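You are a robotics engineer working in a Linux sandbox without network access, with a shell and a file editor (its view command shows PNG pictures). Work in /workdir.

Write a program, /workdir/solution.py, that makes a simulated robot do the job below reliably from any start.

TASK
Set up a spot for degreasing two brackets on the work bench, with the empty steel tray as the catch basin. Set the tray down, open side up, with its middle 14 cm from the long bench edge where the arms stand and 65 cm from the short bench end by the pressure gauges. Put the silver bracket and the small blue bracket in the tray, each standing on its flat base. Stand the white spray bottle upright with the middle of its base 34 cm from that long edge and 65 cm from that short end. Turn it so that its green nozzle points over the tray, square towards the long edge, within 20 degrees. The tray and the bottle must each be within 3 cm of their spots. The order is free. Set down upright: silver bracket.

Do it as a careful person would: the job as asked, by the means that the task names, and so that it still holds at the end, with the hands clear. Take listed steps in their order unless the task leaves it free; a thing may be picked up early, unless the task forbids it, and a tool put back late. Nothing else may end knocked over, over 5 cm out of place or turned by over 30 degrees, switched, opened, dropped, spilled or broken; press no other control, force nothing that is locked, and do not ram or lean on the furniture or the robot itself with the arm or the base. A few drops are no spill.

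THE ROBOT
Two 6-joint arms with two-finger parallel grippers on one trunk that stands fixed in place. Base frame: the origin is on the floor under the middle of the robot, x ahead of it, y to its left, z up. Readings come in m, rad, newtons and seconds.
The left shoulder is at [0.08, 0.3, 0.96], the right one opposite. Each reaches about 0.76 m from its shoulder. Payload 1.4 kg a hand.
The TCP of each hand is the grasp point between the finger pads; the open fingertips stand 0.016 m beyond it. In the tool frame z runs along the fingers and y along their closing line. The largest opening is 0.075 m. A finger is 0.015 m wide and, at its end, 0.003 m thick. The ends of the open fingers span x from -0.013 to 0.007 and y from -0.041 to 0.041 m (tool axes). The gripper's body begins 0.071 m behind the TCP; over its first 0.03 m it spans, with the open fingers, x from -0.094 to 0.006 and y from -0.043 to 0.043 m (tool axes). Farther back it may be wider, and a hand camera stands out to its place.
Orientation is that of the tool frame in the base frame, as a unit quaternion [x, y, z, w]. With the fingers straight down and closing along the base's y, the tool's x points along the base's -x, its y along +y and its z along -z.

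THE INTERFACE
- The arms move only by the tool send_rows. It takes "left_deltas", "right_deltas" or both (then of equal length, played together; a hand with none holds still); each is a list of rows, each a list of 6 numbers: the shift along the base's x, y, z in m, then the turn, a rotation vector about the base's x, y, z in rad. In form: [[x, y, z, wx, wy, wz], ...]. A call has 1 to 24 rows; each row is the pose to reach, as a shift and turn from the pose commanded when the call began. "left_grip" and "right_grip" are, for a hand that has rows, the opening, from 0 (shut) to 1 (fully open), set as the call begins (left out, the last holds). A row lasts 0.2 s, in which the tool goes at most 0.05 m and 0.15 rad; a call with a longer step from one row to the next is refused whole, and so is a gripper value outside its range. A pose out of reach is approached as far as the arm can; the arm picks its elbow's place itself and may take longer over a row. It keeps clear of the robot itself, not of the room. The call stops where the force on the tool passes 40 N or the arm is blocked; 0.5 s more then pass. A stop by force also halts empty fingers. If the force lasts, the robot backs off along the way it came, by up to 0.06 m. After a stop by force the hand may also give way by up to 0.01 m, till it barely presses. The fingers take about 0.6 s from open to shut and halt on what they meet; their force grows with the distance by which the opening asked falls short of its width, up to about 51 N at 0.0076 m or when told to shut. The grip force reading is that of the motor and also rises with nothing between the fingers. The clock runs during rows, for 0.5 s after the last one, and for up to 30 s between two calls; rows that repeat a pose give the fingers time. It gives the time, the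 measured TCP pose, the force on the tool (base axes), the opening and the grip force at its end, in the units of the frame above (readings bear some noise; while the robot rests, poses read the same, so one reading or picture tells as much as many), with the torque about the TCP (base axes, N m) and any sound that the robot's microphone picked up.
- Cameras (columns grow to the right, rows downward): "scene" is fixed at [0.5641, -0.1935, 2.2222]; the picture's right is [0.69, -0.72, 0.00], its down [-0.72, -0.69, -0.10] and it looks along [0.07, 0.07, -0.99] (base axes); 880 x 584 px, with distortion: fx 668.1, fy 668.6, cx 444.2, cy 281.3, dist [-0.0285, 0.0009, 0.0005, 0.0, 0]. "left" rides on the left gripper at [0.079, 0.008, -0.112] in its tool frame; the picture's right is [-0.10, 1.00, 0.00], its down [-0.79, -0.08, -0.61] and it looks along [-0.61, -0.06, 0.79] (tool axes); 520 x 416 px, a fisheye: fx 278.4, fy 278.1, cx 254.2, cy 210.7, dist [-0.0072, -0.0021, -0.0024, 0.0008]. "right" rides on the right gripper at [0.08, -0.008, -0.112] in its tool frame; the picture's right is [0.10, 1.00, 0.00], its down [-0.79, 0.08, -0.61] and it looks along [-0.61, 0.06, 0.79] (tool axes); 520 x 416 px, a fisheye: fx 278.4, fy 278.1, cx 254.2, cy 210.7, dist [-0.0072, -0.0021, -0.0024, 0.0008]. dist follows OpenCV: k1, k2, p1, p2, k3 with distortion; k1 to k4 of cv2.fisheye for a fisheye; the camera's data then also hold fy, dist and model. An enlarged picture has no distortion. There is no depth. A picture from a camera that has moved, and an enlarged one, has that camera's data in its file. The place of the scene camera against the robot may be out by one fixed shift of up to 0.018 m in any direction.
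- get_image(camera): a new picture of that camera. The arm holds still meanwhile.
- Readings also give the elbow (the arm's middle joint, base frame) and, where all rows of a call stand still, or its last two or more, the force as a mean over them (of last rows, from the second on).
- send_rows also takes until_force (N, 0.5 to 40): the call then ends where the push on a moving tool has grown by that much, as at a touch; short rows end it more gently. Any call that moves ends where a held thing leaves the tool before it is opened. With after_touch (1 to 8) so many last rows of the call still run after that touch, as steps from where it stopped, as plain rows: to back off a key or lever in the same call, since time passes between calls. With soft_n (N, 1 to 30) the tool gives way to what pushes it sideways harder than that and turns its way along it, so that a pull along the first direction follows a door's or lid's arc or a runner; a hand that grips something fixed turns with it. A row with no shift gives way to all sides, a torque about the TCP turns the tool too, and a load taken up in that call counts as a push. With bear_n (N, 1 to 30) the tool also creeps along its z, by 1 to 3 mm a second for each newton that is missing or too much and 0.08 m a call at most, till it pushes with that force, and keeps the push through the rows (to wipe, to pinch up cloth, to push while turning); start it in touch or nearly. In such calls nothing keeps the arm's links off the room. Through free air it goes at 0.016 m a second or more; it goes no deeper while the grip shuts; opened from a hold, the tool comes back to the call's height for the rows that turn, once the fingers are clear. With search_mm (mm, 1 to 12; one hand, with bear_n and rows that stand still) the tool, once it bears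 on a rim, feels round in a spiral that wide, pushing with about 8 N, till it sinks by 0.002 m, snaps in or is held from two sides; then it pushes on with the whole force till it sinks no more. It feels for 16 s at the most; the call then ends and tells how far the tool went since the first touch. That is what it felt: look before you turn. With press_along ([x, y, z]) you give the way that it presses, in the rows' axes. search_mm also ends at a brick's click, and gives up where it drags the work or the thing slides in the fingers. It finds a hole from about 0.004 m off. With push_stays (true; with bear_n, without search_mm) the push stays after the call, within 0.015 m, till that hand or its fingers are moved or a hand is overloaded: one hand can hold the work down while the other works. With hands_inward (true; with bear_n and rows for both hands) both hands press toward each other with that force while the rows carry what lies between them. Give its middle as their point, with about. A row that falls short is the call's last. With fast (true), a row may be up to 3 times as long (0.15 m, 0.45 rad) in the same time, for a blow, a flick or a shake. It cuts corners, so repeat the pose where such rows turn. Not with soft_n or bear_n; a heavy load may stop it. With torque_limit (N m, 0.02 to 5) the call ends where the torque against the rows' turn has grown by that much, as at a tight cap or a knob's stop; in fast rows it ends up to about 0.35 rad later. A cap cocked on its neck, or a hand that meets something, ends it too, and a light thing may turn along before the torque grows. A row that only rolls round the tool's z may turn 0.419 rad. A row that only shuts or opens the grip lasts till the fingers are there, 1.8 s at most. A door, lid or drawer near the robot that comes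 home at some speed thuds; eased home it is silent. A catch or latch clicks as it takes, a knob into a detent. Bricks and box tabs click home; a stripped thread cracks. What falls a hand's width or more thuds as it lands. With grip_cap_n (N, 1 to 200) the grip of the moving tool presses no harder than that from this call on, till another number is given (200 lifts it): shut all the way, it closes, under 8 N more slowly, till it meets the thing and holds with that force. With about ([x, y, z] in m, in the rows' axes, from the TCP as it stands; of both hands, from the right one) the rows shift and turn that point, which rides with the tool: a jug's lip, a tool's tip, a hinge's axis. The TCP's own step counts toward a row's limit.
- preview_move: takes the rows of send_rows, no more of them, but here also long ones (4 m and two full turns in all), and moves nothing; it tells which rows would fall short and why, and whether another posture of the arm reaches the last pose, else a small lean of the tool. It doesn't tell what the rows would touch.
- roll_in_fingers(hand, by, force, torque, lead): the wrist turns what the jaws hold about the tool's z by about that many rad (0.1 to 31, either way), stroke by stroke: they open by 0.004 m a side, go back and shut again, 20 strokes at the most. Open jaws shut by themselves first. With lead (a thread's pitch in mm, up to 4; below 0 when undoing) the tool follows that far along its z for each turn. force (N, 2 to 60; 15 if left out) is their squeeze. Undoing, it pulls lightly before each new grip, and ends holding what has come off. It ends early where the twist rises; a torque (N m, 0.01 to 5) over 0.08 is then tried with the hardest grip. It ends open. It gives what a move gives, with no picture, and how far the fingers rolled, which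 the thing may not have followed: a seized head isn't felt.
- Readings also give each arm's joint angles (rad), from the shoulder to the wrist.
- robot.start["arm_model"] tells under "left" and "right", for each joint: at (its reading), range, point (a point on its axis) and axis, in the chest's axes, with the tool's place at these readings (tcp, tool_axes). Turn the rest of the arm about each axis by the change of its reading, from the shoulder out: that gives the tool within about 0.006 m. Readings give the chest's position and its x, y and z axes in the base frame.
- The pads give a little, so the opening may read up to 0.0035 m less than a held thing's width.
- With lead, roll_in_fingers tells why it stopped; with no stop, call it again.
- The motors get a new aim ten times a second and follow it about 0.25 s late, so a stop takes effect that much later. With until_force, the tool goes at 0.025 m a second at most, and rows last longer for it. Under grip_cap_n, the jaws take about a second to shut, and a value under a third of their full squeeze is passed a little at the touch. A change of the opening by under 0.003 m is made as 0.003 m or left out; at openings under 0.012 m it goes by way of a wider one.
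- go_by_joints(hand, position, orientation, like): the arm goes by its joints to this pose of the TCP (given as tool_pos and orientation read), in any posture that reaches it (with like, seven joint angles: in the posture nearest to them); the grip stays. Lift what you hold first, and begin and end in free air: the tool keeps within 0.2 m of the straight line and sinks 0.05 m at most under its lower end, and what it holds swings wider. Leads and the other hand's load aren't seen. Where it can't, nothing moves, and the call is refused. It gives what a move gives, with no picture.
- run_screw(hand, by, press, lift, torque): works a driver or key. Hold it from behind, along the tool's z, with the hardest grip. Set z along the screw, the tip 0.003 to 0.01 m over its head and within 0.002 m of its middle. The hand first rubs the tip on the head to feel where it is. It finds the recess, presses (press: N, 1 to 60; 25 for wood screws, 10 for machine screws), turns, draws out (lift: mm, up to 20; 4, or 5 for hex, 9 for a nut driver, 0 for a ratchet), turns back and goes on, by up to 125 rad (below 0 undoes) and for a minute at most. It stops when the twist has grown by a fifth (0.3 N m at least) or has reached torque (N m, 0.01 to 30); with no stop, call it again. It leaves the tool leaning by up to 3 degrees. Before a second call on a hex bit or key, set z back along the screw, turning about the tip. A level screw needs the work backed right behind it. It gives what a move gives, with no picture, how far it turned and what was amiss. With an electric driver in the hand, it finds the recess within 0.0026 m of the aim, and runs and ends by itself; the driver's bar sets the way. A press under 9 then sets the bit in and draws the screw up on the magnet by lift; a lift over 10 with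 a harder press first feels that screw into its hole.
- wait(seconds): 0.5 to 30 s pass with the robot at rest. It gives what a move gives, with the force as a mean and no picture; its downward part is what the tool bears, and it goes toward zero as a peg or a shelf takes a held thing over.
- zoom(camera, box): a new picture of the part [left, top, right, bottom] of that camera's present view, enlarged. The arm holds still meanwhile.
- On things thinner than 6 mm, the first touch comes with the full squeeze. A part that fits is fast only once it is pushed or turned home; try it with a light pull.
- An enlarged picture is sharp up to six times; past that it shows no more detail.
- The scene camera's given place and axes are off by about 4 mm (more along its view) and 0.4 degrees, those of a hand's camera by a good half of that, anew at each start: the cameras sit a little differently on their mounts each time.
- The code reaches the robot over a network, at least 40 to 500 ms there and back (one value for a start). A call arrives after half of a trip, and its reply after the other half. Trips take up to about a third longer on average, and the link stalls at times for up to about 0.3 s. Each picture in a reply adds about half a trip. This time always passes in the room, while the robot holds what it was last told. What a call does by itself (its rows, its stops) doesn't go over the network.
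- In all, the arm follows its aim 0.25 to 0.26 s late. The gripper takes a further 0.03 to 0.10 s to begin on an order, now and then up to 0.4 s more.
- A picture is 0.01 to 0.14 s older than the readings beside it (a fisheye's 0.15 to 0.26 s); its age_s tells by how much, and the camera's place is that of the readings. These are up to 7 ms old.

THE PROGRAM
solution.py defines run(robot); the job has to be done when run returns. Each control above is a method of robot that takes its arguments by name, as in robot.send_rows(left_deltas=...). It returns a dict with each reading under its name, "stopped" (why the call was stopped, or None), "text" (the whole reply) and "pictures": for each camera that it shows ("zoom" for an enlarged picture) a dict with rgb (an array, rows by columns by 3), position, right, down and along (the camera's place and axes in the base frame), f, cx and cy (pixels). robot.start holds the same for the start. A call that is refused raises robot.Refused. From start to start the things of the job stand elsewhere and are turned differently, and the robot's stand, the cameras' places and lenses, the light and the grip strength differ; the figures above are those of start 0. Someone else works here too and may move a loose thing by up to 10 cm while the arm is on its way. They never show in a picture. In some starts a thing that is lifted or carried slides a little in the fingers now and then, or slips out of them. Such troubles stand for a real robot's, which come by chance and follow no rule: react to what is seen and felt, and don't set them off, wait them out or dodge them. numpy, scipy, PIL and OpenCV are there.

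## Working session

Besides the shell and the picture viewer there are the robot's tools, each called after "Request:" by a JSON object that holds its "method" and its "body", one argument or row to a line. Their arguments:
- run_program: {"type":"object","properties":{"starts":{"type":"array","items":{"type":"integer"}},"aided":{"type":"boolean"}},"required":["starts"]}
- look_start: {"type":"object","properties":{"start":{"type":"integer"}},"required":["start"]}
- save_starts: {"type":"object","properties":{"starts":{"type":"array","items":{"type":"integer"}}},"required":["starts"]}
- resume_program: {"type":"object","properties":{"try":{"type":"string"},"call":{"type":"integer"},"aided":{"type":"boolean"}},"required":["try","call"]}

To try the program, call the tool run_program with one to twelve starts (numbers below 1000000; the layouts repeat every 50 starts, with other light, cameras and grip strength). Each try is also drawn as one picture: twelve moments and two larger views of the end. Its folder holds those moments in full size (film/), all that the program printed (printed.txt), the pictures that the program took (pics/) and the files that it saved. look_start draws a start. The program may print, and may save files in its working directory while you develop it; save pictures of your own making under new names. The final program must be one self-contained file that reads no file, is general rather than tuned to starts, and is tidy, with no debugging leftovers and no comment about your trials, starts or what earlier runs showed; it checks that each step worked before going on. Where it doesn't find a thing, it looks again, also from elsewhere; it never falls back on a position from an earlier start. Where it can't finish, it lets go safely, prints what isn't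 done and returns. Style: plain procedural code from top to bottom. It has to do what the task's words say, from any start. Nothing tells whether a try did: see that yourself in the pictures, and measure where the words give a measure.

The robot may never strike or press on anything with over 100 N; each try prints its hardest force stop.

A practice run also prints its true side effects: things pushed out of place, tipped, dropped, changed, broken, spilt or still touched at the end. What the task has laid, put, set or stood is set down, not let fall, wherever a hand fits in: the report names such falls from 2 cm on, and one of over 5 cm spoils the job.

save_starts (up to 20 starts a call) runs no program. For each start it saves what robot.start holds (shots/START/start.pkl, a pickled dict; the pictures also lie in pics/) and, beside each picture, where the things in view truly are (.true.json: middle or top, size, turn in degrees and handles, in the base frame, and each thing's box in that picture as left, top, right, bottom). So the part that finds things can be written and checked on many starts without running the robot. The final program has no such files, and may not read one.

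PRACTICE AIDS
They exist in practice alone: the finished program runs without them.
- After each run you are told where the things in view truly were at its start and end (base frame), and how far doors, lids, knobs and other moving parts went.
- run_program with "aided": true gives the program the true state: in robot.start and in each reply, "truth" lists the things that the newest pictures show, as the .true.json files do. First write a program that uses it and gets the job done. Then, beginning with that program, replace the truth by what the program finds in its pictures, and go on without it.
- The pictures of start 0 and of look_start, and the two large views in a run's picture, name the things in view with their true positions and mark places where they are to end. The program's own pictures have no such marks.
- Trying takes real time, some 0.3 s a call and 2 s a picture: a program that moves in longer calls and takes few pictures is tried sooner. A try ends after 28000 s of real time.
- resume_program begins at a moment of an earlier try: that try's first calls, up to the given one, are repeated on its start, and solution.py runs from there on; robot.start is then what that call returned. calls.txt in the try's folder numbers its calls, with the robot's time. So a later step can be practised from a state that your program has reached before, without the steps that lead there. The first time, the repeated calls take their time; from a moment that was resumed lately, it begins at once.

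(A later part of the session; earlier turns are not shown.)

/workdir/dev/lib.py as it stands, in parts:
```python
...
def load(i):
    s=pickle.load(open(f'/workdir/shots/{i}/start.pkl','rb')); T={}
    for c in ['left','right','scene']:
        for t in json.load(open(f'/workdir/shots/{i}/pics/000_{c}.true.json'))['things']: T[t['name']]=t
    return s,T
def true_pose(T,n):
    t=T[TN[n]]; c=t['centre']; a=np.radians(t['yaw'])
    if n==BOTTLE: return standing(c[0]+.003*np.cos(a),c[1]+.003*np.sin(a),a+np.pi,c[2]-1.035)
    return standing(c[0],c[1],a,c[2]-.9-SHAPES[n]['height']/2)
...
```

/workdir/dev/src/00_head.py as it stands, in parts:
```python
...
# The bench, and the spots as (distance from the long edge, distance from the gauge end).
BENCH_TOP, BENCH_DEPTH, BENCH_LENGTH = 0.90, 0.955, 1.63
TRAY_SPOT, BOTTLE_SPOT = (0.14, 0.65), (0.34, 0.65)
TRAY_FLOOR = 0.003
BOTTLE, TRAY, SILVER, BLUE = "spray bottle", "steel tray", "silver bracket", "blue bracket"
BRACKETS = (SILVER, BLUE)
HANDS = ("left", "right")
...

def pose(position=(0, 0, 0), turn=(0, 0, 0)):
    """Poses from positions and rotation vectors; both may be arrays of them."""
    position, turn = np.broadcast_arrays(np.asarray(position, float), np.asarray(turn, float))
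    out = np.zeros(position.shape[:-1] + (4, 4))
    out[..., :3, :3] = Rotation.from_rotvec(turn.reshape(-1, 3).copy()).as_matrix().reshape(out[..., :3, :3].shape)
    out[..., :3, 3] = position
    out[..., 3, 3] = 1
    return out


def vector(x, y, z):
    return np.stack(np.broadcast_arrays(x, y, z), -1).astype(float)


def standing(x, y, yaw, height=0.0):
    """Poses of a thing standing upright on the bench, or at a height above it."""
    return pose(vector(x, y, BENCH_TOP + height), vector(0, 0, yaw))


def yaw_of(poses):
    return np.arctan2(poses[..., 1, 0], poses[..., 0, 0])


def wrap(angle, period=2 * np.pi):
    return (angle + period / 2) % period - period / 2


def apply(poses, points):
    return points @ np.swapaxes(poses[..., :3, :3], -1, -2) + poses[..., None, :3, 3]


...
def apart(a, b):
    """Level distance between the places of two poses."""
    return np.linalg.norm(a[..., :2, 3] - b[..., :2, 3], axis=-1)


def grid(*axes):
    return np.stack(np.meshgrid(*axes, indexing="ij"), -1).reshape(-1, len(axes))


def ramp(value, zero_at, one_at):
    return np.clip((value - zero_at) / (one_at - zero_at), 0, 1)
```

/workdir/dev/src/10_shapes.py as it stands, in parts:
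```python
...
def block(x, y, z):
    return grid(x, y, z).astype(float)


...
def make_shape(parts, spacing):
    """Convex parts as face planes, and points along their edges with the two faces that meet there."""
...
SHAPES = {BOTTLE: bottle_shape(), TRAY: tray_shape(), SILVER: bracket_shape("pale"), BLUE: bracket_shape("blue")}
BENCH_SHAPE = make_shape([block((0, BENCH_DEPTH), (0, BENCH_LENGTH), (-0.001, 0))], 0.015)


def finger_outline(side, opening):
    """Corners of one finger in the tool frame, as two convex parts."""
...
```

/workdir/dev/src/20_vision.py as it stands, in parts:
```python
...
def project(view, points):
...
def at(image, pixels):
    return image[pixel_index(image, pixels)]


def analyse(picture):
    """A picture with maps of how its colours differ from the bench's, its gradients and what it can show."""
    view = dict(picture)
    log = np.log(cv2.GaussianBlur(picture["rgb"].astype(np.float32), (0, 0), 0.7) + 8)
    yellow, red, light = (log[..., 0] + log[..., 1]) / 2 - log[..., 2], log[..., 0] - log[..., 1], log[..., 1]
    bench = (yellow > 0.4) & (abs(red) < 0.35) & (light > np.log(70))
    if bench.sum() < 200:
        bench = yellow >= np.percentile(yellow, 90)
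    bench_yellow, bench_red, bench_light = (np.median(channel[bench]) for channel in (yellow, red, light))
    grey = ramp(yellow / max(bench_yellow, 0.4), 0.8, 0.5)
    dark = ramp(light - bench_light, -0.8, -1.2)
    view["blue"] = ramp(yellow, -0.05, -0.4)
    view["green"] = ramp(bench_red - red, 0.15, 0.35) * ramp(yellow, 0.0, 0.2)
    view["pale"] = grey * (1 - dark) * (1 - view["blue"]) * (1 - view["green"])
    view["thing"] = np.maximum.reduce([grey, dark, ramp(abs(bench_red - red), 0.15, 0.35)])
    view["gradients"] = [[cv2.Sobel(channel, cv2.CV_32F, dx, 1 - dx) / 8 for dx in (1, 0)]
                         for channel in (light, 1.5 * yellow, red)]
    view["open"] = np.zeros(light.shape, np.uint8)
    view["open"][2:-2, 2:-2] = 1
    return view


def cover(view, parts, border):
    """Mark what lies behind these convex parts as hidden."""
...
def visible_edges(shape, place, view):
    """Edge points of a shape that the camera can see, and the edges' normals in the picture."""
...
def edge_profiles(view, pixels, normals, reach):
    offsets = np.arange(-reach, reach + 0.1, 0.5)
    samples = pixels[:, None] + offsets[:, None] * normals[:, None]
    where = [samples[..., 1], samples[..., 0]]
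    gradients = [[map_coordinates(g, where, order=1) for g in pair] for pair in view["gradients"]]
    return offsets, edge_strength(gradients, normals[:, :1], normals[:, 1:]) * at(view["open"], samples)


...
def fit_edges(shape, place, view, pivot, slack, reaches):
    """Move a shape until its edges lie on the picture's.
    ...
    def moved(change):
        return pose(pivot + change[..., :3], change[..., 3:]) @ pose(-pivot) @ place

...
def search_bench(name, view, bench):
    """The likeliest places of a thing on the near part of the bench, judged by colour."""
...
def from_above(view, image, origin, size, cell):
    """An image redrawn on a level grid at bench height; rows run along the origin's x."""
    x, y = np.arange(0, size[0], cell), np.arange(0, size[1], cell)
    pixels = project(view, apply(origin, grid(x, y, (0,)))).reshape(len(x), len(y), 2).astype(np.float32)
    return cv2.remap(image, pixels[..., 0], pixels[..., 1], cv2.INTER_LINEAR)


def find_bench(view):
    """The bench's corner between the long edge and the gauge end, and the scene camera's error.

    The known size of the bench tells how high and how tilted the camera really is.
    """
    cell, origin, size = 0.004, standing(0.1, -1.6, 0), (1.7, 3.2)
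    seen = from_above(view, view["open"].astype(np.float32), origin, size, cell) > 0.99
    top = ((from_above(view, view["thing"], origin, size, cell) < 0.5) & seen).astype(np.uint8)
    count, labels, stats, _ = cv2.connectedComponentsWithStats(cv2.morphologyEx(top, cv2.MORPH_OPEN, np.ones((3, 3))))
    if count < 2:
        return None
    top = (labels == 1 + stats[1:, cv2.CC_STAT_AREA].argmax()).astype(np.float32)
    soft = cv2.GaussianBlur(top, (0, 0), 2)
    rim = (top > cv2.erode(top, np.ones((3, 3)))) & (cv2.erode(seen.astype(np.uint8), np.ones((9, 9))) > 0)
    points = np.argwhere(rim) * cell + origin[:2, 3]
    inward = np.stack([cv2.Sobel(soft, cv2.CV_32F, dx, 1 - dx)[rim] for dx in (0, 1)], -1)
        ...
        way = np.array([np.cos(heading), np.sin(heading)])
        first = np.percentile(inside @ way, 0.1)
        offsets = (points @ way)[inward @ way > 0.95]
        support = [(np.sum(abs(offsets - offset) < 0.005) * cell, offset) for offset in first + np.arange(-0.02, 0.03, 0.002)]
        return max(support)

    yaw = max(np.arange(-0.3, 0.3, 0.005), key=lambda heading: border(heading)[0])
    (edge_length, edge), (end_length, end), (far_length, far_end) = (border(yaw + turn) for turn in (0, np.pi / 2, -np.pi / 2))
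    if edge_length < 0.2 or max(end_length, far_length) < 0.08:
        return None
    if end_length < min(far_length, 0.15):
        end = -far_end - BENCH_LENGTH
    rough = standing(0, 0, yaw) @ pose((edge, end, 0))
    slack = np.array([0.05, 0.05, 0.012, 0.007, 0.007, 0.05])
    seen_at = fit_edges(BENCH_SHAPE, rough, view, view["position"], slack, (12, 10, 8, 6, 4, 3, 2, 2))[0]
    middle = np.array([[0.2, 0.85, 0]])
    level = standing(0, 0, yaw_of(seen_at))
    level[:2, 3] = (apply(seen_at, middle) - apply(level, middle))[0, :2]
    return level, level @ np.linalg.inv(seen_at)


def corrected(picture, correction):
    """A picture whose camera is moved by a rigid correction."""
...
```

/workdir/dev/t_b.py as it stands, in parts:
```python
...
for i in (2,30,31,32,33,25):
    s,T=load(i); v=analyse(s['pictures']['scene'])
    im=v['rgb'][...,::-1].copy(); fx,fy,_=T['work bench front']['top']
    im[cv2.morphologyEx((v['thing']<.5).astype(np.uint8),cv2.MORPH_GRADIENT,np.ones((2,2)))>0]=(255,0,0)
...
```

View /workdir/dev/a.jpg

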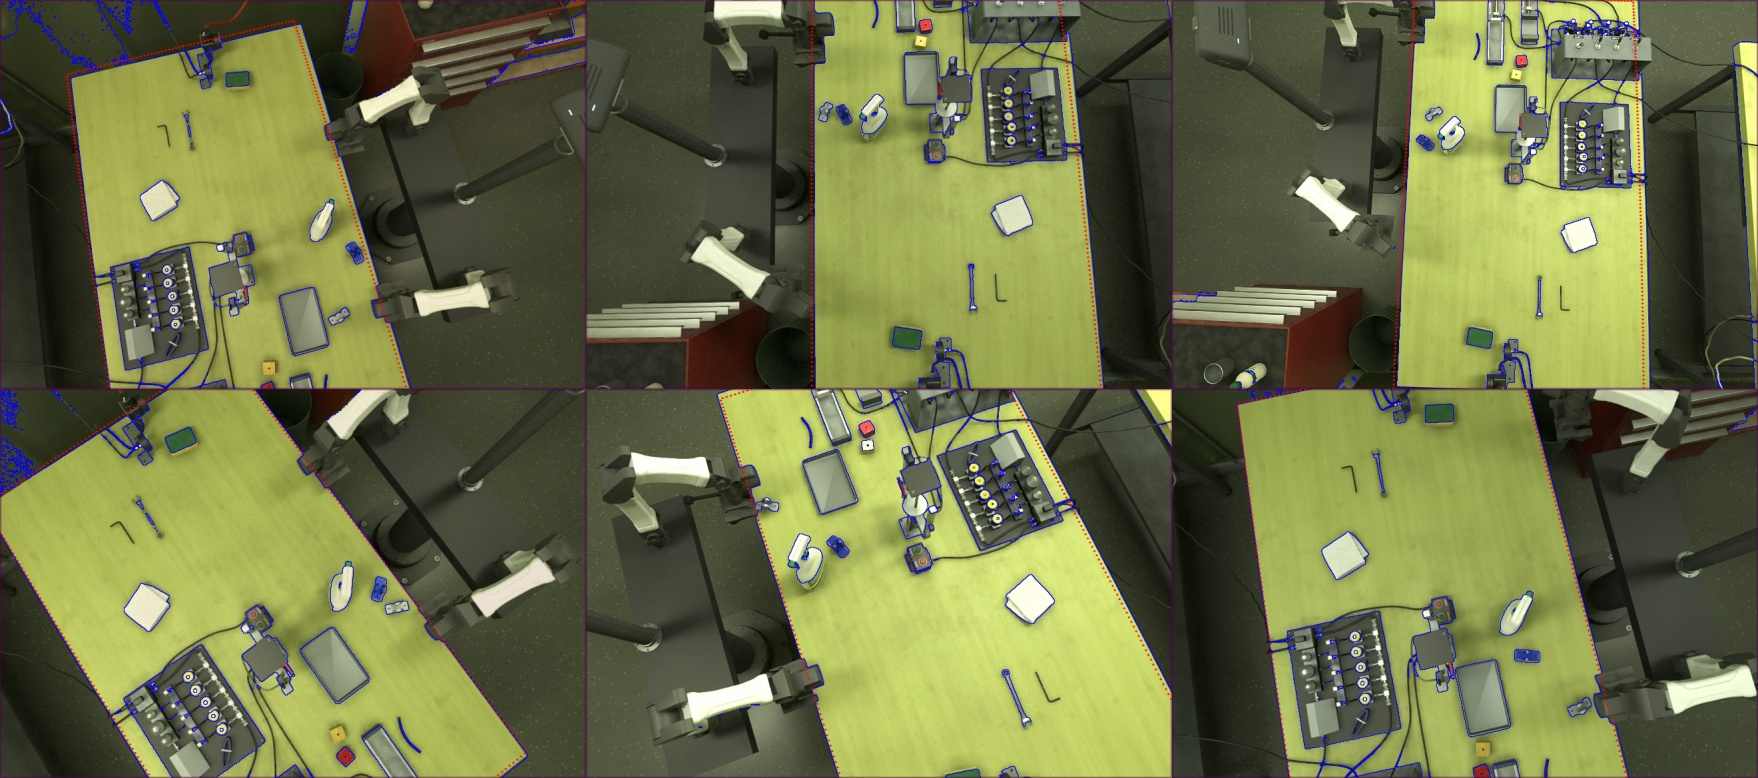

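```bash
cd /workdir/dev; cat > t_dims.py <<'E'
from lib import *
import lib
from scipy.optimize import least_squares
res=[]
for i in (0,4,5,6,8,9,10,11,13,14,15,16,17,18,19,21,23,28,37,38,2,32):
    s,T=load(i); v=analyse(s['pictures']['scene']); fx,fy,_=T['work bench front']['top']; tb=standing(fx-.13,fy-.82,0)
    sh=make_shape([block((0,.96),(0.005,1.635),(-.001,0))],.01)
    slack = np.array([0.05, 0.05, 0.012, 0.007, 0.007, 0.05])
    p,_,_=fit_edges(sh,tb,v,v['position'],slack,(14,12,10,8,6,4,3,3))
    pts,n=visible_edges(sh,p,v); px=project(v,apply(p,pts)); off,st=edge_profiles(v,px,n,5)
    st=st/(1.001-st); k=st.argmax(1); w=st*(abs(off-off[k][:,None])<=1.5); o=(w@off)/(w.sum(1)+1e-9); ok=st.max(1)>2
    obj=[]
    for nme in (SILVER,BLUE,TRAY):
        tp=true_pose(T,nme); q,sg,_=fit_edges(SHAPES[nme],p@np.linalg.inv(tb)@tp,v,(p@np.linalg.inv(tb)@tp)[:3,3],ON_BENCH,(4,3,2,2))
        if nme!=TRAY: obj.append((tp[:3,3]+[0,0,.015],project(v,q[:3,3]+[0,0,.015])))
    res.append((i,v,tb,pts[ok],n[ok],(px+o[:,None]*n)[ok],obj,np.linalg.inv(p@np.linalg.inv(tb))))
def f(x):
    out=[]
    for j,(i,v,tb,pts,n,px,obj,_) in enumerate(res):
        c=x[4+6*j:10+6*j]; C=pose(v['position']+c[:3],c[3:])@pose(-v['position']); cam=corrected({k:v[k] for k in('position','right','down','along','f','fy','cx','cy','dist')},C)
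        P=pts.copy(); P[:,0]=x[0]+P[:,0]/.96*x[1]; P[:,1]=x[2]+(P[:,1]-.005)/1.63*x[3]
        out+=[((project(cam,apply(tb,P))-px)*n).sum(1)*.5, c/[.01,.01,.012,.007,.007,.007]]
        out+=[project(cam,a)-b for a,b in obj]
    return np.concatenate(out)
r=least_squares(f,np.r_[0,.96,.005,1.63,np.zeros(6*len(res))],loss='soft_l1',x_scale=.01,jac=lambda x:np.array([(f(x+2e-4*e)-f(x-2e-4*e))/4e-4 for e in np.eye(len(x))]).T,max_nfev=12)
print((r.x[:4]*1000).round(1)); c=r.x[4:].reshape(-1,6); print((c[:,:3]*1000).mean(0),(c[:,:3]*1000).std(0),np.degrees(c[:,3:]).mean(0),np.degrees(c[:,3:]).std(0))
E
python3 t_dims.py
```

```text
[   0.4  966.2    5.  1629.3]
[-4.387 -4.281 -0.114] [7.301 9.011 4.734] [ 0.056 -0.207  0.138] [0.202 0.304 0.275]
```

```bash
cd /workdir/dev/src; sed -i 's/0.90, 0.955, 1.63/0.90, 0.966, 1.63/' 00_head.py
python3 - <<'E'
import re
s=open('20_vision.py').read()
s=s.replace('''    view["gradients"] =''','''    view["bench"] = (1 - view["thing"]) * ramp(light - bench_light, -0.75, -0.55)
    view["gradients"] =''')
s=s.replace('''(from_above(view, view["thing"], origin, size, cell) < 0.5)''','''(from_above(view, view["bench"], origin, size, cell) > 0.5)''')
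s=s.replace('''    if edge_length < 0.2 or max(end_length, far_length) < 0.08:
        return None
    if end_length < min(far_length, 0.15):
        end = -far_end - BENCH_LENGTH
    rough''','''    if edge_length < 0.2:
        return None
    end_seen = end_length > 0.15
    if not end_seen:
        end = -far_end - BENCH_LENGTH if far_length > 0.1 else (end - far_end - BENCH_LENGTH) / 2
    rough''')
s=s.replace('''    seen_at = fit_edges(BENCH_SHAPE, rough,''','''    shape = BENCH_SHAPE if end_seen or far_length > 0.1 else LONG_EDGES
    seen_at = fit_edges(shape, rough,''')
s=s.replace("return level, level @ np.linalg.inv(seen_at)","return level, level @ np.linalg.inv(seen_at), end_seen")
open('20_vision.py','w').write(s)
s=open('10_shapes.py').read()
s=s.replace('''(-0.001, 0))], 0.015)
''','''(-0.001, 0))], 0.015)
LONG_EDGES = dict(BENCH_SHAPE, **{key: BENCH_SHAPE[key][abs(BENCH_SHAPE["tangents"][:, 1]) > 0.9]
                                  for key in ("points", "tangents", "faces")})
''')
open('10_shapes.py','w').write(s)
E
cat > 30_arm.py <<'E'
# ---------------------------------------------------------------- the arms and the room they need

# Joints are heading, shoulder, elbow bend, wrist pitch, wrist yaw and roll.
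UPPER_ARM, FOREARM, FOREARM_KINK, WRIST_LINK = 0.264, 0.2522, 0.2402, 0.074
WRIST_TO_TCP = np.array([0.0441, 0, 0.1663])
LINK_TO_TOOL = pose(turn=(0, np.pi / 2, 0))
JOINT_LOW = np.array([-1.5, -1.45, -9.0, -1.536, -1.536, -2.059])
JOINT_HIGH = np.array([1.5, 2.05, 2.8, 1.536, 1.536, 2.059])
CAMERA = np.array([0.079, 0, -0.112])


def arm_base(hand):
    return np.array([0.06, 0.3 if hand == "left" else -0.3, 0.96])


def arm_frames(hand, joints):
    """Poses of the elbow, the wrist and the tool."""
    heading, shoulder, bend, pitch, yaw, roll = np.moveaxis(joints, -1, 0)
    elbow = (pose(arm_base(hand), vector(0, 0, heading)) @ pose((0.02, 0, 0), vector(0, shoulder, 0))
             @ pose((0, 0, UPPER_ARM), vector(0, bend, 0)))
    wrist = elbow @ pose((0, 0, FOREARM), vector(0, FOREARM_KINK - np.pi / 2 + pitch, 0))
    tool = wrist @ pose((WRIST_LINK, 0, 0), vector(0, 0, yaw)) @ pose(turn=vector(roll, 0, 0))
    return elbow, wrist, tool @ LINK_TO_TOOL @ pose(WRIST_TO_TCP)


def solve_arm(hand, tools):
    """Joints for tool poses, and the strain there: 0 when easy, infinite when out of reach."""
    centre = tools[..., :3, 3] - tools[..., :3, :3] @ WRIST_TO_TCP - arm_base(hand)
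    heading = np.arctan2(centre[..., 1], centre[..., 0])
    link = pose(turn=vector(0, 0, -heading)) @ tools @ LINK_TO_TOOL.T
    dip = np.arctan2(-link[..., 2, 0], link[..., 0, 0])
    out = np.hypot(centre[..., 0], centre[..., 1]) - 0.02 - WRIST_LINK * np.cos(dip)
    up = centre[..., 2] + WRIST_LINK * np.sin(dip)
    span = np.hypot(out, up)
    bend = np.arccos(np.clip((span ** 2 - UPPER_ARM ** 2 - FOREARM ** 2) / (2 * UPPER_ARM * FOREARM), -1, 1))
    shoulder = np.arctan2(out, up) - np.arctan2(FOREARM * np.sin(bend), UPPER_ARM + FOREARM * np.cos(bend))
    joints = np.stack([heading, shoulder, bend, wrap(dip - shoulder - bend - FOREARM_KINK + np.pi / 2),
                       np.arcsin(np.clip(link[..., 1, 0], -1, 1)), np.arctan2(-link[..., 1, 2], link[..., 1, 1])], -1)
    spare_turn = np.minimum(joints - JOINT_LOW, JOINT_HIGH - joints)
    spare_reach = UPPER_ARM + FOREARM - span
    strain = (2 * (ramp(spare_turn, 0.3, 0) ** 2).sum(-1) + 3 * ramp(spare_reach, 0.035, 0) ** 2
              + 2 * ramp(abs(joints[..., 4]), 0.7, 1.4) ** 2)
    return joints, np.where((spare_turn.min(-1) > 0.04) & (spare_reach > 0.003) & (abs(joints[..., 4]) < 1.35), strain, np.inf)


def hand_balls(opening):
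    """Balls (x, y, z, radius) in the tool frame that fill the hand."""
    balls = []
    for z, back, thick in ((0.014, -0.013, 0.003), (0.004, -0.018, 0.006), (-0.008, -0.024, 0.011), (-0.022, -0.032, 0.016),
                           (-0.04, -0.045, 0.022), (-0.06, -0.075, 0.03)):
        for x in np.linspace(back + thick / 2, 0.007 - thick / 2, 3):
            balls += [(x, side * (opening + thick) / 2, z, thick / 2) for side in (-1, 1)]
    wide = max(0.028, opening / 2 + 0.022)
    balls += [(x, y, -0.087, 0.016) for x in (-0.079, -0.044, -0.009) for y in np.linspace(-wide, wide, 5)]
    balls += [(-0.044, 0, z, 0.036) for z in (-0.125, -0.166)]
    balls += [(*CAMERA, 0.016), (0.05, 0, -0.123, 0.008), (0.02, 0, -0.134, 0.008)]
    return np.array(balls)


def arm_balls(hand, tools, opening):
    """Centres and radii of balls that fill the hand, the wrist and the forearm."""
    balls = hand_balls(opening)
    elbow, wrist, _ = arm_frames(hand, solve_arm(hand, tools)[0])
    centres = [apply(tools, balls[:, :3]), apply(wrist, np.array([(0, 0, 0), (WRIST_LINK, 0, 0.06)])),
               apply(elbow, vector(0, 0, np.linspace(0, 0.2, 4)))]
    return np.concatenate(centres, -2), np.r_[balls[:, 3], np.full(6, 0.042)]


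def thing_balls(name):
    """Points along the edges of a thing's boxes."""
    points = []
    for low, high in SHAPES[name]["boxes"]:
        x, y = (np.linspace(a, b, int((b - a) / 0.025) + 2) for a, b in zip(low[:2], high[:2]))
        points.append(block(x, y, (low[2], high[2])))
    return np.vstack(points)


def box_gap(points, low, high):
    beyond = np.maximum(np.subtract(low, points), points - high)
    return np.linalg.norm(np.maximum(beyond, 0), axis=-1) + np.minimum(beyond.max(-1), 0)


def gap_to_things(world, centres, radii, ignore):
    """Per ball: the distance to the job's things and to whatever else is on the bench."""
    local = apply(np.linalg.inv(world["bench"]), centres)
    gaps = np.full(centres.shape[:-1], 0.1)
    for height, distances in world["clutter"]:
        level = at(distances, local[..., 1::-1] / CLUTTER_CELL + CLUTTER_BORDER)
        above = local[..., 2] - height
        gaps = np.minimum(gaps, np.where(above > 0, np.hypot(np.maximum(level, 0), above), level) - radii)
    for name, place in world["places"].items():
        if name in ignore:
            continue
        local = apply(np.linalg.inv(place), centres)
        near = (np.hypot(local[..., 0], local[..., 1]) < SHAPES[name]["radius"] + 0.1) & (local[..., 2] < SHAPES[name]["height"] + 0.1)
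        gap = np.min([box_gap(local[near], low, high) for low, high in SHAPES[name]["boxes"]], 0)
        gaps[near] = np.minimum(gaps[near], gap - np.broadcast_to(radii, near.shape)[near])
    return gaps


def arm_gap(world, hand, tools, opening, ignore=()):
    """The least distance from an arm to anything. The fingertips may come close to the bench."""
    centres, radii = arm_balls(hand, tools, opening)
    gaps = gap_to_things(world, centres, radii, ignore)
    bench = box_gap(apply(np.linalg.inv(world["bench"]), centres), (0, 0, -1), (BENCH_DEPTH, BENCH_LENGTH, 0))
    trunk = np.minimum(box_gap(centres, (-0.3, -0.48, 0), (0.14, 0.48, 0.92)),
                       box_gap(centres, arm_base(hand) - (0.05, 0.05, 0.1), arm_base(hand) + (0.07, 0.05, 0.05)))
    fingertip = np.arange(len(radii)) < 18
    return np.minimum(gaps, np.minimum(bench + 0.014 * fingertip, trunk) - radii).min(-1)


def crowding(gap, least=0.004):
    """The cost of passing something at this distance."""
    return np.where(gap > least, 4 * ramp(gap, 0.022, 0.002) ** 2, np.inf)


CLUTTER_CELL, CLUTTER_BORDER = 0.004, 25


def map_clutter(view, bench):
    """Distance maps to everything on the bench that the view leaves uncovered, as (height, map).

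    Heights can't be seen from above: small things count as low, large equipment as tall.
    """
    size = (BENCH_DEPTH, BENCH_LENGTH)
    other = from_above(view, (view["thing"] * view["open"]).astype(np.float32), bench, size, CLUTTER_CELL) > 0.5
    other[:3] = False
    other = cv2.morphologyEx(np.pad(other, CLUTTER_BORDER).astype(np.uint8), cv2.MORPH_OPEN, np.ones((2, 2)), anchor=(0, 0))
    _, labels, stats, _ = cv2.connectedComponentsWithStats(other)
    area = stats[:, cv2.CC_STAT_AREA][labels] * other * CLUTTER_CELL ** 2
    maps = []
    for height, taken in ((0.045, area > 1.5e-4), (0.33, area > 60e-4)):
        outside, inside = (cv2.distanceTransform(mask.astype(np.uint8), cv2.DIST_L2, 5) for mask in (~taken, taken))
        maps.append((height, np.minimum(outside - inside, 1000) * CLUTTER_CELL))
    return maps


E
cat > 40_plan.py <<'E'
# ---------------------------------------------------------------- planning

FINGERS_DOWN = pose(turn=(0, np.pi, 0))
CARRY_HEIGHTS = np.array([0.016, 0.04, 0.056, 0.075])


def leaning(heading, pitch, lean=0.0):
    """A tool pointing down, pitched towards a heading and leaned sideways."""
    return pose(turn=(0, 0, heading)) @ pose(turn=(lean, 0, 0)) @ pose(turn=(0, -pitch, 0)) @ FINGERS_DOWN


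def pinch(spot, tip_height, turn, opening):
    """A tool whose fingertips stand over a spot with their lowest corner at a height."""
    corners = apply(turn, block((-0.013, 0.007), (-opening / 2, opening / 2), (0.016,)))
    middle = apply(turn, np.array([(-0.004, 0, 0.002)]))[0]
    return pose((spot[0] - middle[0], spot[1] - middle[1], tip_height - corners[:, 2].min())) @ turn


def list_grasps(name):
    """Ways to hold a thing: the tool's pose in the thing's frame, the opening, a cost, and whether it holds square."""
    grasps = []
    if name == BOTTLE:
        for pitch, skew in grid(np.radians((88, 94, 100, 106)), np.radians((-10, 0, 10))):
            tool = pose((0.004, 0, 0.196)) @ leaning(np.pi + skew, pitch)
            grasps.append((tool, 0.075, 0.3 * abs(pitch - 1.64) + 8 * abs(skew), True))
    elif name == TRAY:
        walls = [((along, side * 0.0598), 0.0, 0.3 + 20 * abs(along)) for side in (-1, 1) for along in (-0.06, -0.03, 0, 0.03, 0.06)]
        walls += [((side * 0.0972, along), np.pi / 2, 1.5 + 30 * abs(along)) for side in (-1, 1) for along in (-0.028, -0.014, 0, 0.014, 0.028)]
        for spot, heading, cost in walls:
            for flip, pitch in grid((0, np.pi), np.radians((-24, -12, 0, 12, 24, 35, 44, 51))):
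                tool = pinch(spot, TRAY_FLOOR + 0.003, leaning(heading + flip, pitch), 0.03)
                grasps.append((tool, 0.036, cost + 0.8 * (pitch - 0.2) ** 2, True))
    else:
        for flip, pitch, skew, lean, opening in grid((0, np.pi), np.radians((-36, -24, -12, 0, 12, 24, 35, 45, 52, 57)),
                                                     np.radians((-40, -25, -10, 0, 10, 25, 40)),
                                                     np.radians((-24, -16, -8, 0, 8, 16, 24)), (0.052, 0.068)):
            if opening < 0.06 and (abs(skew) > 0.2 or abs(lean) > 0.2):
                continue
            tool = pinch((0, 0), 0.009, leaning(flip + skew, pitch, lean), opening)
            cost = 0.8 * (pitch - 0.2) ** 2 + 5 * abs(skew) + 12 * abs(lean)
            grasps.append((tool, opening, cost, abs(skew) < 0.2 and abs(lean) < 0.2))
    tools, openings, costs, square = (np.array(column) for column in zip(*grasps))
    return {"tools": tools, "openings": openings, "costs": costs, "square": square}


GRASPS = {BOTTLE: list_grasps(BOTTLE), TRAY: list_grasps(TRAY)}
GRASPS[SILVER] = GRASPS[BLUE] = list_grasps(SILVER)
STAND_OFFS = {BOTTLE: (0.125, 0.085, 0.04), TRAY: (0.085, 0.04), SILVER: (0.09, 0.045), BLUE: (0.09, 0.045)}
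RELEASE_OPENINGS = {BOTTLE: 0.075, TRAY: 0.03, SILVER: 0.046, BLUE: 0.046}


def backed_off(tools, distance):
    return tools @ pose(vector(0, 0, -np.asarray(distance)))


def approach_lines(name, tools):
    """Tool poses along the straight way in to each grasp; the new axis comes last but two."""
    return backed_off(tools[..., None, :, :], np.linspace(0, STAND_OFFS[name][0], 5))


def reach_cost(name, hand, tools):
    """The strain of reaching a grasp along its line and of lifting from it."""
    poses = np.stack([tools, pose((0, 0, CARRY_HEIGHTS[0])) @ tools, backed_off(tools, STAND_OFFS[name][0])], -3)
    return solve_arm(hand, poses)[1] @ (0.6, 0.3, 0.1)


def pick_costs(world, name, hand):
    grasps = GRASPS[name]
    tools = world["places"][name] @ grasps["tools"]
    costs = grasps["costs"] + reach_cost(name, hand, tools)
    for opening in np.unique(grasps["openings"]):
        some = np.isfinite(costs) & (grasps["openings"] == opening)
        if some.any():
            costs[some] += crowding(arm_gap(world, hand, approach_lines(name, tools[some]), opening).min(-1))
    return costs


def in_tray(world, name, border=0.0):
    """Whether a bracket's plate lies inside the tray's walls, with a border to spare."""
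    if TRAY not in world["places"] or name not in world["places"]:
        return False
    corners = apply(np.linalg.inv(world["places"][TRAY]) @ world["places"][name], SHAPES[name]["parts"][0])
    return bool((abs(corners[:, :2]) < (0.097 - border, 0.059 - border)).all())


def riders(world, name):
    """What moves along when a thing is moved."""
    return [name] + [other for other in BRACKETS if name == TRAY and in_tray(world, other, -0.01)]


def spot_pose(world, name):
    if name == BOTTLE:
        return world["bench"] @ pose((*BOTTLE_SPOT, 0), (0, 0, np.pi))
    return world["bench"] @ pose((*TRAY_SPOT, 0), (0, 0, np.pi / 2))


def final_places(world, name):
    """The places in which a thing is done, and a cost for each."""
    if name == BOTTLE:
        short, turn = grid((0, 0.004, 0.008, 0.012, 0.016, 0.02), np.radians((-6, 0, 6))).T
        return spot_pose(world, name) @ pose(vector(short, 0, 0), vector(0, 0, turn)), 130 * short + 5 * abs(turn)
    if name == TRAY:
        turn = np.arange(24) * np.pi / 12
        return spot_pose(world, name) @ pose(turn=vector(0, 0, turn)), 6 * abs(wrap(turn, np.pi))
    along, turn = grid((-0.052, -0.044, -0.03, 0.03, 0.044, 0.052), np.arange(24) * np.pi / 12).T
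    local = pose(vector(along, 0, TRAY_FLOOR), vector(0, 0, turn))
    corners = apply(local, SHAPES[name]["parts"][0])
    room = np.minimum(((0.094, 0.057) - abs(corners[..., :2])).min((1, 2)), 2 * abs(corners[..., 0]).min(1) + 0.004)
    return world["places"][TRAY] @ local, crowding(room)


def resting_places(world, name, final):
    """Free places on the bench from which the next grasp finishes the job, and a cost for each."""
    x, y, turn = grid(np.arange(SHAPES[name]["radius"] * 0.7 + 0.03, 0.3, 0.04), np.arange(0.35, 1.35, 0.04), np.arange(12) * np.pi / 6).T
    places = world["bench"] @ pose(vector(x, y, 0), vector(0, 0, turn))
    onward = np.full(len(places), np.inf)
    grasps = GRASPS[name]
    plain = np.flatnonzero(grasps["square"] & (grasps["costs"] < grasps["costs"].min() + (0.5 if name in BRACKETS else 1.6)))
    for hand in HANDS:
        tools = grasps["tools"][plain]
        finish = (reach_cost(name, hand, final[0][:, None] @ tools) + final[1][:, None]).min(0) + grasps["costs"][plain]
        for index in np.argsort(finish)[:12]:
            onward = np.minimum(onward, finish[index] + reach_cost(name, hand, places @ tools[index]))
    for other in (BOTTLE, TRAY):
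        if other != name:
            onward[apart(places, spot_pose(world, other)) < SHAPES[name]["radius"] + SHAPES[other]["radius"] + 0.02] = np.inf
    onward[apart(places, world["places"][name]) < 0.03] += 3
    useful = np.isfinite(onward)
    return places[useful], 5 + onward[useful] + 2 * apart(places[useful], final[0][0])


def set_down_cost(world, name, hand, grasp, places):
    """The crowding met in setting a thing down at each place, opening the hand and backing off."""
    lines = approach_lines(name, places @ grasp)
    moving = riders(world, name)
    hand_gap = arm_gap(world, hand, lines, RELEASE_OPENINGS[name], moving).min(-1)
    own_gap = gap_to_things(world, apply(places, thing_balls(name)), 0.0, moving).min(-1)
    return crowding(hand_gap) + crowding(own_gap)


def plan_carry(world, name, hand, grasp, start, goal):
    """The lowest, freest way to carry a held thing from over one place to over another, or None."""
    moving = riders(world, name)
    own = thing_balls(name) - (0, 0, 0.008 if name == TRAY else 0)
    opening = 0.004 if name == TRAY else 0.03

    def gaps(places):
        return np.minimum(arm_gap(world, hand, places @ grasp, opening, moving),
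                          gap_to_things(world, apply(places, own), 0.0, moving).min(-1))

    a, b = start[:2, 3], goal[:2, 3]
    share = np.linspace(0, 1, int(np.linalg.norm(b - a) / 0.018) + 7)
    sideways = (b - a)[::-1] * (1, -1) / max(np.linalg.norm(b - a), 1e-6)
    turn = wrap(yaw_of(goal) - yaw_of(start))
    least_at_start = min(gaps(start) - 0.004, 0.006)
    best, best_cost = None, np.inf
    for aside, where, sweep in [(aside, where, sweep) for aside in (0, -0.05, 0.05, -0.1, 0.1, -0.16, 0.16)
                                for where in ((0.5, 0.15, 0.85) if aside else (0.5,))
                                for sweep in (turn, turn - np.copysign(2 * np.pi, turn))]:
        detour = 5 * abs(aside) + 0.2 * abs(sweep)
        if detour >= best_cost:
            continue
        xy = a + share[:, None] * (b - a) + np.interp(share, (0, where, 1), (0, aside, 0))[:, None] * sideways
        places = standing(xy[:, :1], xy[:, 1:], yaw_of(start) + share[:, None] * sweep, CARRY_HEIGHTS)
        strain = solve_arm(hand, places @ grasp)[1]
        if not np.isfinite(strain.min(1)).all():
            continue
        gap = gaps(places)
        least = np.minimum(least_at_start + 0.25 * np.linalg.norm(xy - a, axis=1), 0.006)[:, None]
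        costs = 0.2 * strain + np.where(gap > least, 4 * ramp(gap, 0.018, 0.002) ** 2, np.inf) + 30 * (CARRY_HEIGHTS - CARRY_HEIGHTS[0])
        level = np.pad(costs.argmin(1), 1)
        steps = np.arange(len(share))
        raised = np.maximum.reduce([level[:-2], level[1:-1], level[2:]])
        level = np.where(np.isfinite(costs[steps, raised]), raised, level[1:-1])
        cost = detour + costs[steps, level].mean() + 0.5 * costs[steps, level].max()
        if cost < best_cost:
            best, best_cost = places[steps, level], cost
    return best, best_cost


def plan_transfer(world, name, targets, is_final, avoid=()):
    """The best hand, grasp and target for one pick and set-down, or None.

    targets are places with costs. Grasps that hold a thing askew only serve to bring it nearer.
    """
    places, place_costs = targets
    grasps, start = GRASPS[name], world["places"][name]
    options = []
    for hand in HANDS:
        costs = pick_costs(world, name, hand)
        for failed_hand, index in avoid:
            costs[index] += 2.0 * (failed_hand == hand)
        for index in np.argsort(costs)[:24]:
            if np.isfinite(costs[index]):
                total = (costs[index] + place_costs + reach_cost(name, hand, places @ grasps["tools"][index])
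                         + 0.15 * abs(wrap(yaw_of(places) - yaw_of(start))) + np.where(is_final & ~grasps["square"][index], np.inf, 0))
                options.append((total.min(), hand, index, total))
    best, best_cost, carries = None, np.inf, 0
    for least, hand, index, total in sorted(options, key=lambda option: option[0]):
        if least >= best_cost - 0.3 or (best and carries >= 6) or carries >= 16:
            break
        few = np.argsort(total)[:150]
        few = few[np.isfinite(total[few])]
        total = total[few] + set_down_cost(world, name, hand, grasps["tools"][index], places[few])
        if total.min() >= best_cost - 0.3:
            continue
        target = few[total.argmin()]
        carries += 1
        path, cost = plan_carry(world, name, hand, grasps["tools"][index], start, places[target])
        if total.min() + cost < best_cost:
            best_cost = total.min() + cost
            best = {"name": name, "hand": hand, "index": index, "grasp": grasps["tools"][index], "opening": grasps["openings"][index],
                    "target": places[target], "final": bool(is_final[target]), "cost": best_cost, "path": path}
    return best


def plan_towards_goal(world, name, avoid):
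    final = final_places(world, name)
    plan = plan_transfer(world, name, final, np.ones(len(final[0]), bool), avoid)
    if plan is None or plan["cost"] > 8:
        resting = resting_places(world, name, final)
        relay = plan_transfer(world, name, resting, np.zeros(len(resting[0]), bool), avoid) if len(resting[0]) else None
        if relay and (plan is None or relay["cost"] < plan["cost"]):
            return relay
    return plan


def plan_transit(world, hand, start, goal, opening):
    """Tool poses that take the empty hand to a pose by its joints, clear of everything; or None."""
    ends = solve_arm(hand, np.array([start, goal]))[0]
    end_gaps = arm_gap(world, hand, np.array([start, goal]), opening)
    share = np.linspace(0, 1, 17)[:, None]
    random = np.random.default_rng(0)
    best, best_cost = None, np.inf
    for spread, count in ((0, 1), (0.3, 60), (0.6, 120), (0.9, 200)):
        via = ends[0] + random.uniform(0.5 - spread / 2, 0.5 + spread / 2, (count, 6)) * (ends[1] - ends[0])
        via += spread * random.normal(size=(count, 6)) * (0.4, 0.7, 0.7, 0.7, 0.4, 0.3) - spread * np.array([0, 0.5, 0, 0, 0, 0])
        via = np.clip(via, np.maximum(JOINT_LOW + 0.1, (-9, -1.1, 0.3, -9, -1.2, -9)), np.minimum(JOINT_HIGH - 0.1, (9, 9, 9, 9, 1.2, 9)))[:, None]
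        joints = np.concatenate([ends[0] + share * (via - ends[0]), via + share[1:] * (ends[1] - via)], 1)
        tools = arm_frames(hand, joints)[2]
        travel = np.cumsum(np.linalg.norm(np.diff(tools[..., :3, 3], axis=1, prepend=tools[:, :1, :3, 3]), axis=-1), 1)
        wanted = np.minimum.reduce([np.full(travel.shape, 0.04), end_gaps[0] - 0.004 + 0.2 * travel,
                                    end_gaps[1] - 0.004 + 0.2 * (travel[:, -1:] - travel)])
        lacking = np.maximum(wanted - arm_gap(world, hand, tools, opening), 0).max(1)
        costs = np.where(lacking < 0.02, 100 * lacking + travel[:, -1] + 0.1 * abs(np.diff(joints, axis=1)).sum((1, 2)), np.inf)
        if costs.min() < best_cost:
            best, best_cost = tools[costs.argmin()], costs.min()
            if lacking[costs.argmin()] < 0.003:
                break
    return best


E
cd ..; cat > t_plan.py <<'E'
from lib import *
def desc(p,w):
    G=p['grasp']; z=G[:3,2]; pitch=np.degrees(np.arctan2(G[2,0],-G[2,2]))*-1
    t=np.linalg.inv(w['bench'])@p['target']
    return f"{p['name'][:5]}:{p['hand'][0].upper()} {'FIN' if p['final'] else 'rel'} c{p['cost']:.1f} p{pitch:.0f} g{GRASPS[p['name']]['costs'][p['index']]:.1f} y{np.degrees(wrap(yaw_of(t)-np.pi/2,np.pi)):.0f} h{(p['path'][:,2,3].max()-.9)*1000:.0f}"
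for i in (map(int,sys.argv[1:]) if sys.argv[1:] else range(40)):
    s,T=load(i); v=analyse(s['pictures']['scene']); b,C,_=find_bench(v); fx,fy,_=T['work bench front']['top']; tb=standing(fx-.13,fy-.815,0)
    v=corrected(v,C); tp=true_pose(T,BLUE); e=search_bench(BLUE,v,b)[0]; sh=pose(np.r_[(tp-e)[:2,3],0]); v=corrected(v,sh)
    w={'bench':tb,'places':{n:true_pose(T,n) for n in SHAPES}}
    for n in SHAPES: cover(v,[apply(w['places'][n],p) for p in SHAPES[n]['parts']],4)
    cover(v,[apply(tb,block((-.1,.12),(0,1.63),(0,)))],0)
    w['clutter']=map_clutter(v,tb); o=[]; t0=time.time()
    for n in (BOTTLE,TRAY,SILVER,BLUE):
        for k in range(3):
            p=plan_towards_goal(w,n,())
            if p is None: o.append(n[:5]+':NONE'); w['places'][n]=final_places(w,n)[0][0]; break
            o.append(desc(p,w)); w['places'][n]=p['target']
            if p['final']: break
    print(i,' | '.join(o),f'{time.time()-t0:.0f}s',flush=True)
E
(python3 t_plan.py $(seq 0 19) > p1.txt 2>&1 &) ; python3 t_plan.py $(seq 20 39) > p2.txt 2>&1; sleep 15; cat p1.txt p2.txt
```

```text
0 spray:R FIN c0.3 p100 g0.0 y-90 h16 | steel:L FIN c3.5 p51 g2.3 y-0 h40 | silve:L FIN c4.5 p45 g2.8 y90 h40 | blue :R FIN c2.6 p52 g0.4 y90 h40 2s
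1 spray:R FIN c0.3 p100 g0.0 y-90 h16 | steel:L FIN c4.9 p51 g2.3 y-0 h75 | silve:L FIN c1.8 p45 g0.3 y60 h40 | blue :L FIN c7.1 p52 g0.4 y45 h40 3s
2 spray:R FIN c0.3 p100 g0.0 y-90 h16 | steel:L FIN c3.9 p51 g2.3 y-0 h40 | silve:L FIN c2.5 p52 g0.4 y60 h40 | blue :R FIN c2.9 p45 g0.3 y90 h40 3s
3 spray:R FIN c0.3 p100 g0.0 y-90 h16 | steel:L FIN c2.1 p35 g1.6 y-0 h16 | silve:L FIN c2.6 p35 g0.1 y60 h56 | blue :R FIN c2.2 p52 g0.4 y90 h56 3s
4 spray:R FIN c0.3 p100 g0.0 y-90 h16 | steel:L FIN c8.1 p51 g2.7 y-15 h16 | silve:L rel c6.2 p35 g0.1 y-90 h16 | silve:R FIN c1.1 p24 g0.0 y75 h40 | blue :R FIN c1.9 p52 g0.4 y75 h40 4s
5 spray:R FIN c2.4 p106 g0.1 y-90 h16 | steel:L rel c11.7 p51 g1.9 y0 h75 | steel:R FIN c2.1 p35 g1.6 y-0 h16 | silve:L rel c6.0 p45 g0.3 y60 h16 | silve:R FIN c1.4 p45 g0.3 y90 h40 | blue :L rel c13.2 p57 g4.7 y-90 h16 | blue :R FIN c1.1 p35 g0.1 y90 h40 4s
6 spray:R FIN c0.3 p100 g0.0 y-90 h16 | steel:L FIN c2.4 p44 g1.8 y-0 h16 | silve:L FIN c2.4 p45 g0.3 y60 h56 | blue :L FIN c6.1 p57 g0.5 y45 h56 4s
7 spray:R FIN c3.1 p100 g0.0 y-90 h16 | steel:L rel c11.2 p51 g2.3 y0 h40 | steel:R FIN c2.2 p44 g1.8 y-0 h16 | silve:L rel c9.9 p52 g2.6 y60 h16 | silve:R FIN c1.2 p45 g0.3 y90 h40 | blue :L rel c6.2 p45 g0.3 y60 h16 | blue :R FIN c1.2 p45 g0.3 y90 h40 4s
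8 spray:R FIN c0.3 p100 g0.0 y-90 h16 | steel:NONE | silve:L FIN c0.9 p35 g0.1 y90 h40 | blue :L rel c8.7 p45 g2.5 y0 h16 | blue :L FIN c2.1 p45 g0.3 y60 h40 3s
9 spray:R FIN c0.3 p100 g0.0 y-90 h16 | steel:L FIN c9.3 p51 g2.7 y-15 h75 | silve:L rel c7.1 p35 g1.0 y-90 h16 | silve:R FIN c1.1 p24 g0.0 y75 h40 | blue :R FIN c7.4 p52 g2.9 y60 h40 5s
10 spray:R FIN c2.4 p106 g0.1 y-90 h16 | steel:L rel c11.2 p44 g1.8 y0 h75 | steel:R FIN c2.1 p35 g1.6 y-0 h16 | silve:L rel c6.0 p45 g0.3 y-90 h16 | silve:R FIN c1.0 p35 g0.1 y90 h40 | blue :L rel c10.4 p52 g2.6 y-90 h16 | blue :R FIN c1.1 p35 g0.1 y90 h40 5s
11 spray:R FIN c0.3 p100 g0.0 y-90 h16 | steel:L FIN c8.2 p51 g2.7 y-15 h16 | silve:R FIN c1.3 p35 g0.1 y75 h40 | blue :R FIN c4.8 p52 g1.3 y90 h40 6s
12 spray:R FIN c0.3 p100 g0.0 y-90 h16 | steel:L FIN c3.9 p51 g2.3 y-0 h40 | silve:L FIN c2.7 p52 g0.4 y60 h40 | blue :R FIN c6.4 p52 g2.9 y90 h56 3s
13 spray:R FIN c0.3 p100 g0.0 y-90 h16 | steel:L FIN c7.9 p51 g2.7 y-15 h16 | silve:L FIN c6.7 p57 g0.5 y45 h40 | blue :R FIN c1.5 p45 g0.3 y75 h40 2s
14 spray:R FIN c0.3 p100 g0.0 y-90 h16 | steel:L FIN c8.2 p51 g2.7 y-15 h40 | silve:L rel c5.9 p45 g0.3 y-90 h16 | silve:R FIN c1.1 p24 g0.0 y75 h40 | blue :L rel c5.7 p35 g0.1 y-90 h16 | blue :R FIN c1.3 p24 g0.0 y75 h40 6s
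15 spray:R FIN c0.3 p100 g0.0 y-90 h16 | steel:L FIN c3.1 p44 g2.2 y-0 h16 | silve:L FIN c1.4 p35 g0.1 y90 h40 | blue :L FIN c1.7 p45 g0.3 y60 h56 4s
16 spray:R FIN c0.3 p100 g0.0 y-90 h16 | steel:L FIN c2.4 p44 g1.8 y-0 h16 | silve:R FIN c1.2 p35 g0.1 y90 h40 | blue :R FIN c3.2 p52 g0.4 y90 h56 3s
17 spray:R FIN c2.4 p106 g0.1 y-90 h16 | steel:L rel c11.3 p51 g2.3 y0 h75 | steel:R FIN c2.1 p35 g1.6 y-0 h16 | silve:L rel c7.2 p45 g1.1 y60 h16 | silve:R FIN c1.4 p45 g0.3 y90 h40 | blue :L rel c7.7 p45 g1.1 y60 h16 | blue :R FIN c1.4 p45 g0.3 y90 h40 3s
18 spray:R FIN c0.3 p100 g0.0 y-90 h16 | steel:L rel c11.0 p51 g2.3 y0 h40 | steel:R FIN c1.0 p0 g0.3 y-0 h16 | silve:L rel c5.7 p35 g0.1 y-90 h16 | silve:R FIN c0.8 p24 g0.0 y90 h40 | blue :R FIN c3.3 p52 g1.3 y-75 h40 5s
19 spray:R FIN c0.3 p100 g0.0 y-90 h16 | steel:L FIN c5.1 p44 g2.2 y-0 h75 | silve:R FIN c1.0 p45 g0.3 y90 h40 | blue :R FIN c2.5 p52 g0.4 y90 h56 4s
20 spray:R FIN c0.5 p94 g0.0 y-90 h16 | steel:L rel c9.8 p35 g1.6 y0 h75 | steel:R FIN c1.1 p-12 g0.4 y-0 h16 | silve:L rel c5.7 p35 g0.1 y-0 h16 | silve:R FIN c1.5 p24 g0.0 y90 h40 | blue :R FIN c1.5 p45 g0.3 y90 h40 5s
21 spray:R FIN c0.3 p100 g0.0 y-90 h16 | steel:L FIN c8.1 p51 g2.7 y-15 h16 | silve:L rel c8.8 p35 g2.3 y-60 h16 | silve:R FIN c1.2 p24 g0.0 y75 h40 | blue :R FIN c0.9 p24 g0.0 y75 h40 3s
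22 spray:R FIN c0.3 p100 g0.0 y-90 h16 | steel:L FIN c4.5 p35 g2.5 y-0 h16 | silve:R FIN c1.2 p45 g0.3 y90 h40 | blue :L rel c12.4 p12 g3.5 y-90 h40 | blue :R FIN c1.4 p24 g0.0 y90 h40 3s
23 spray:R FIN c2.5 p106 g0.1 y-90 h16 | steel:L rel c10.8 p51 g1.9 y0 h40 | steel:R FIN c2.1 p35 g1.6 y-0 h16 | silve:L rel c9.4 p52 g2.6 y60 h16 | silve:R FIN c1.4 p45 g0.3 y90 h40 | blue :L rel c6.0 p45 g0.3 y60 h16 | blue :R FIN c1.4 p45 g0.3 y90 h40 3s
24 spray:R FIN c0.3 p100 g0.0 y-90 h16 | steel:L rel c8.4 p35 g1.6 y0 h16 | steel:R FIN c1.1 p-12 g0.4 y-0 h16 | silve:R FIN c1.4 p45 g0.3 y90 h40 | blue :R FIN c6.2 p52 g2.9 y-60 h40 2s
25 spray:R FIN c0.3 p100 g0.0 y-90 h16 | steel:L FIN c4.5 p51 g1.9 y-0 h75 | silve:L FIN c1.5 p52 g0.4 y75 h40 | blue :L FIN c6.5 p52 g0.4 y45 h40 3s
26 spray:R FIN c0.4 p100 g0.0 y-90 h16 | steel:R FIN c6.5 p51 g2.3 y-0 h75 | silve:R FIN c2.2 p52 g0.4 y90 h40 | blue :R FIN c1.6 p35 g0.1 y90 h56 3s
27 spray:R FIN c0.3 p100 g0.0 y-90 h16 | steel:L FIN c4.3 p44 g2.2 y-0 h75 | silve:R FIN c1.7 p45 g0.3 y90 h40 | blue :L FIN c1.7 p45 g0.3 y60 h40 3s
28 spray:R FIN c0.3 p100 g0.0 y-90 h16 | steel:L FIN c9.4 p51 g2.7 y-15 h75 | silve:L rel c5.8 p35 g0.1 y0 h16 | silve:R FIN c1.6 p24 g0.0 y75 h40 | blue :L rel c5.7 p45 g0.3 y-90 h16 | blue :R FIN c1.0 p24 g0.0 y75 h40 5s
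29 spray:R FIN c0.3 p100 g0.0 y-90 h16 | steel:L FIN c3.3 p44 g2.2 y-0 h40 | silve:L FIN c1.7 p45 g0.3 y60 h40 | blue :R FIN c3.3 p45 g1.1 y90 h56 2s
30 spray:R FIN c0.3 p100 g0.0 y-90 h16 | steel:L FIN c4.8 p51 g2.3 y-0 h40 | silve:R FIN c2.4 p35 g0.1 y90 h40 | blue :R FIN c4.7 p52 g1.3 y-75 h40 3s
31 spray:R FIN c0.4 p100 g0.0 y-90 h16 | steel:NONE | silve:R FIN c1.1 p24 g0.0 y90 h40 | blue :R FIN c1.7 p24 g0.0 y90 h56 4s
32 spray:R FIN c0.3 p100 g0.0 y-90 h16 | steel:L FIN c3.6 p51 g2.3 y-0 h40 | silve:L FIN c2.3 p52 g0.4 y60 h40 | blue :R FIN c1.8 p35 g0.1 y90 h56 4s
33 spray:R FIN c0.3 p100 g0.0 y-90 h16 | steel:L rel c10.7 p44 g1.8 y0 h75 | steel:R FIN c1.9 p-24 g1.2 y-0 h16 | silve:L FIN c5.6 p57 g0.5 y45 h40 | blue :L rel c6.4 p45 g0.3 y0 h16 | blue :R FIN c1.9 p24 g0.0 y90 h40 8s
34 spray:R FIN c2.2 p94 g1.4 y-90 h16 | steel:L rel c12.7 p51 g2.3 y0 h75 | steel:R FIN c1.1 p0 g0.3 y-0 h16 | silve:L rel c6.0 p35 g0.1 y60 h16 | silve:R FIN c1.0 p12 g0.0 y90 h40 | blue :R FIN c1.5 p24 g0.0 y90 h56 5s
35 spray:R FIN c0.3 p100 g0.0 y-90 h16 | steel:L rel c10.7 p51 g1.9 y0 h40 | steel:R FIN c1.8 p-24 g1.2 y-0 h16 | silve:R FIN c1.5 p45 g0.3 y90 h40 | blue :R FIN c1.7 p35 g0.1 y90 h56 5s
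36 spray:R FIN c2.5 p106 g0.1 y-90 h16 | steel:L rel c10.0 p51 g1.9 y0 h40 | steel:R FIN c2.1 p35 g1.6 y-0 h16 | silve:L rel c6.4 p45 g0.3 y-90 h16 | silve:R FIN c1.0 p35 g0.1 y90 h40 | blue :L rel c5.9 p45 g0.3 y-90 h16 | blue :R FIN c1.0 p35 g0.1 y90 h40 4s
37 spray:R FIN c0.3 p100 g0.0 y-90 h16 | steel:L FIN c7.9 p51 g2.7 y-15 h16 | silve:L FIN c6.1 p57 g0.5 y45 h56 | blue :R FIN c1.5 p35 g0.1 y75 h40 2s
38 spray:R FIN c0.5 p94 g0.0 y-90 h16 | steel:L rel c9.5 p51 g1.9 y0 h56 | steel:R FIN c1.0 p0 g0.3 y-0 h16 | silve:L FIN c6.6 p57 g0.5 y45 h40 | blue :R FIN c1.6 p24 g0.0 y90 h56 6s
39 spray:R FIN c0.3 p100 g0.0 y-90 h16 | steel:L rel c8.3 p35 g1.6 y0 h16 | steel:R FIN c1.1 p-12 g0.4 y-0 h16 | silve:L FIN c6.7 p57 g0.5 y45 h56 | blue :R FIN c2.8 p52 g1.3 y90 h56 2s
```

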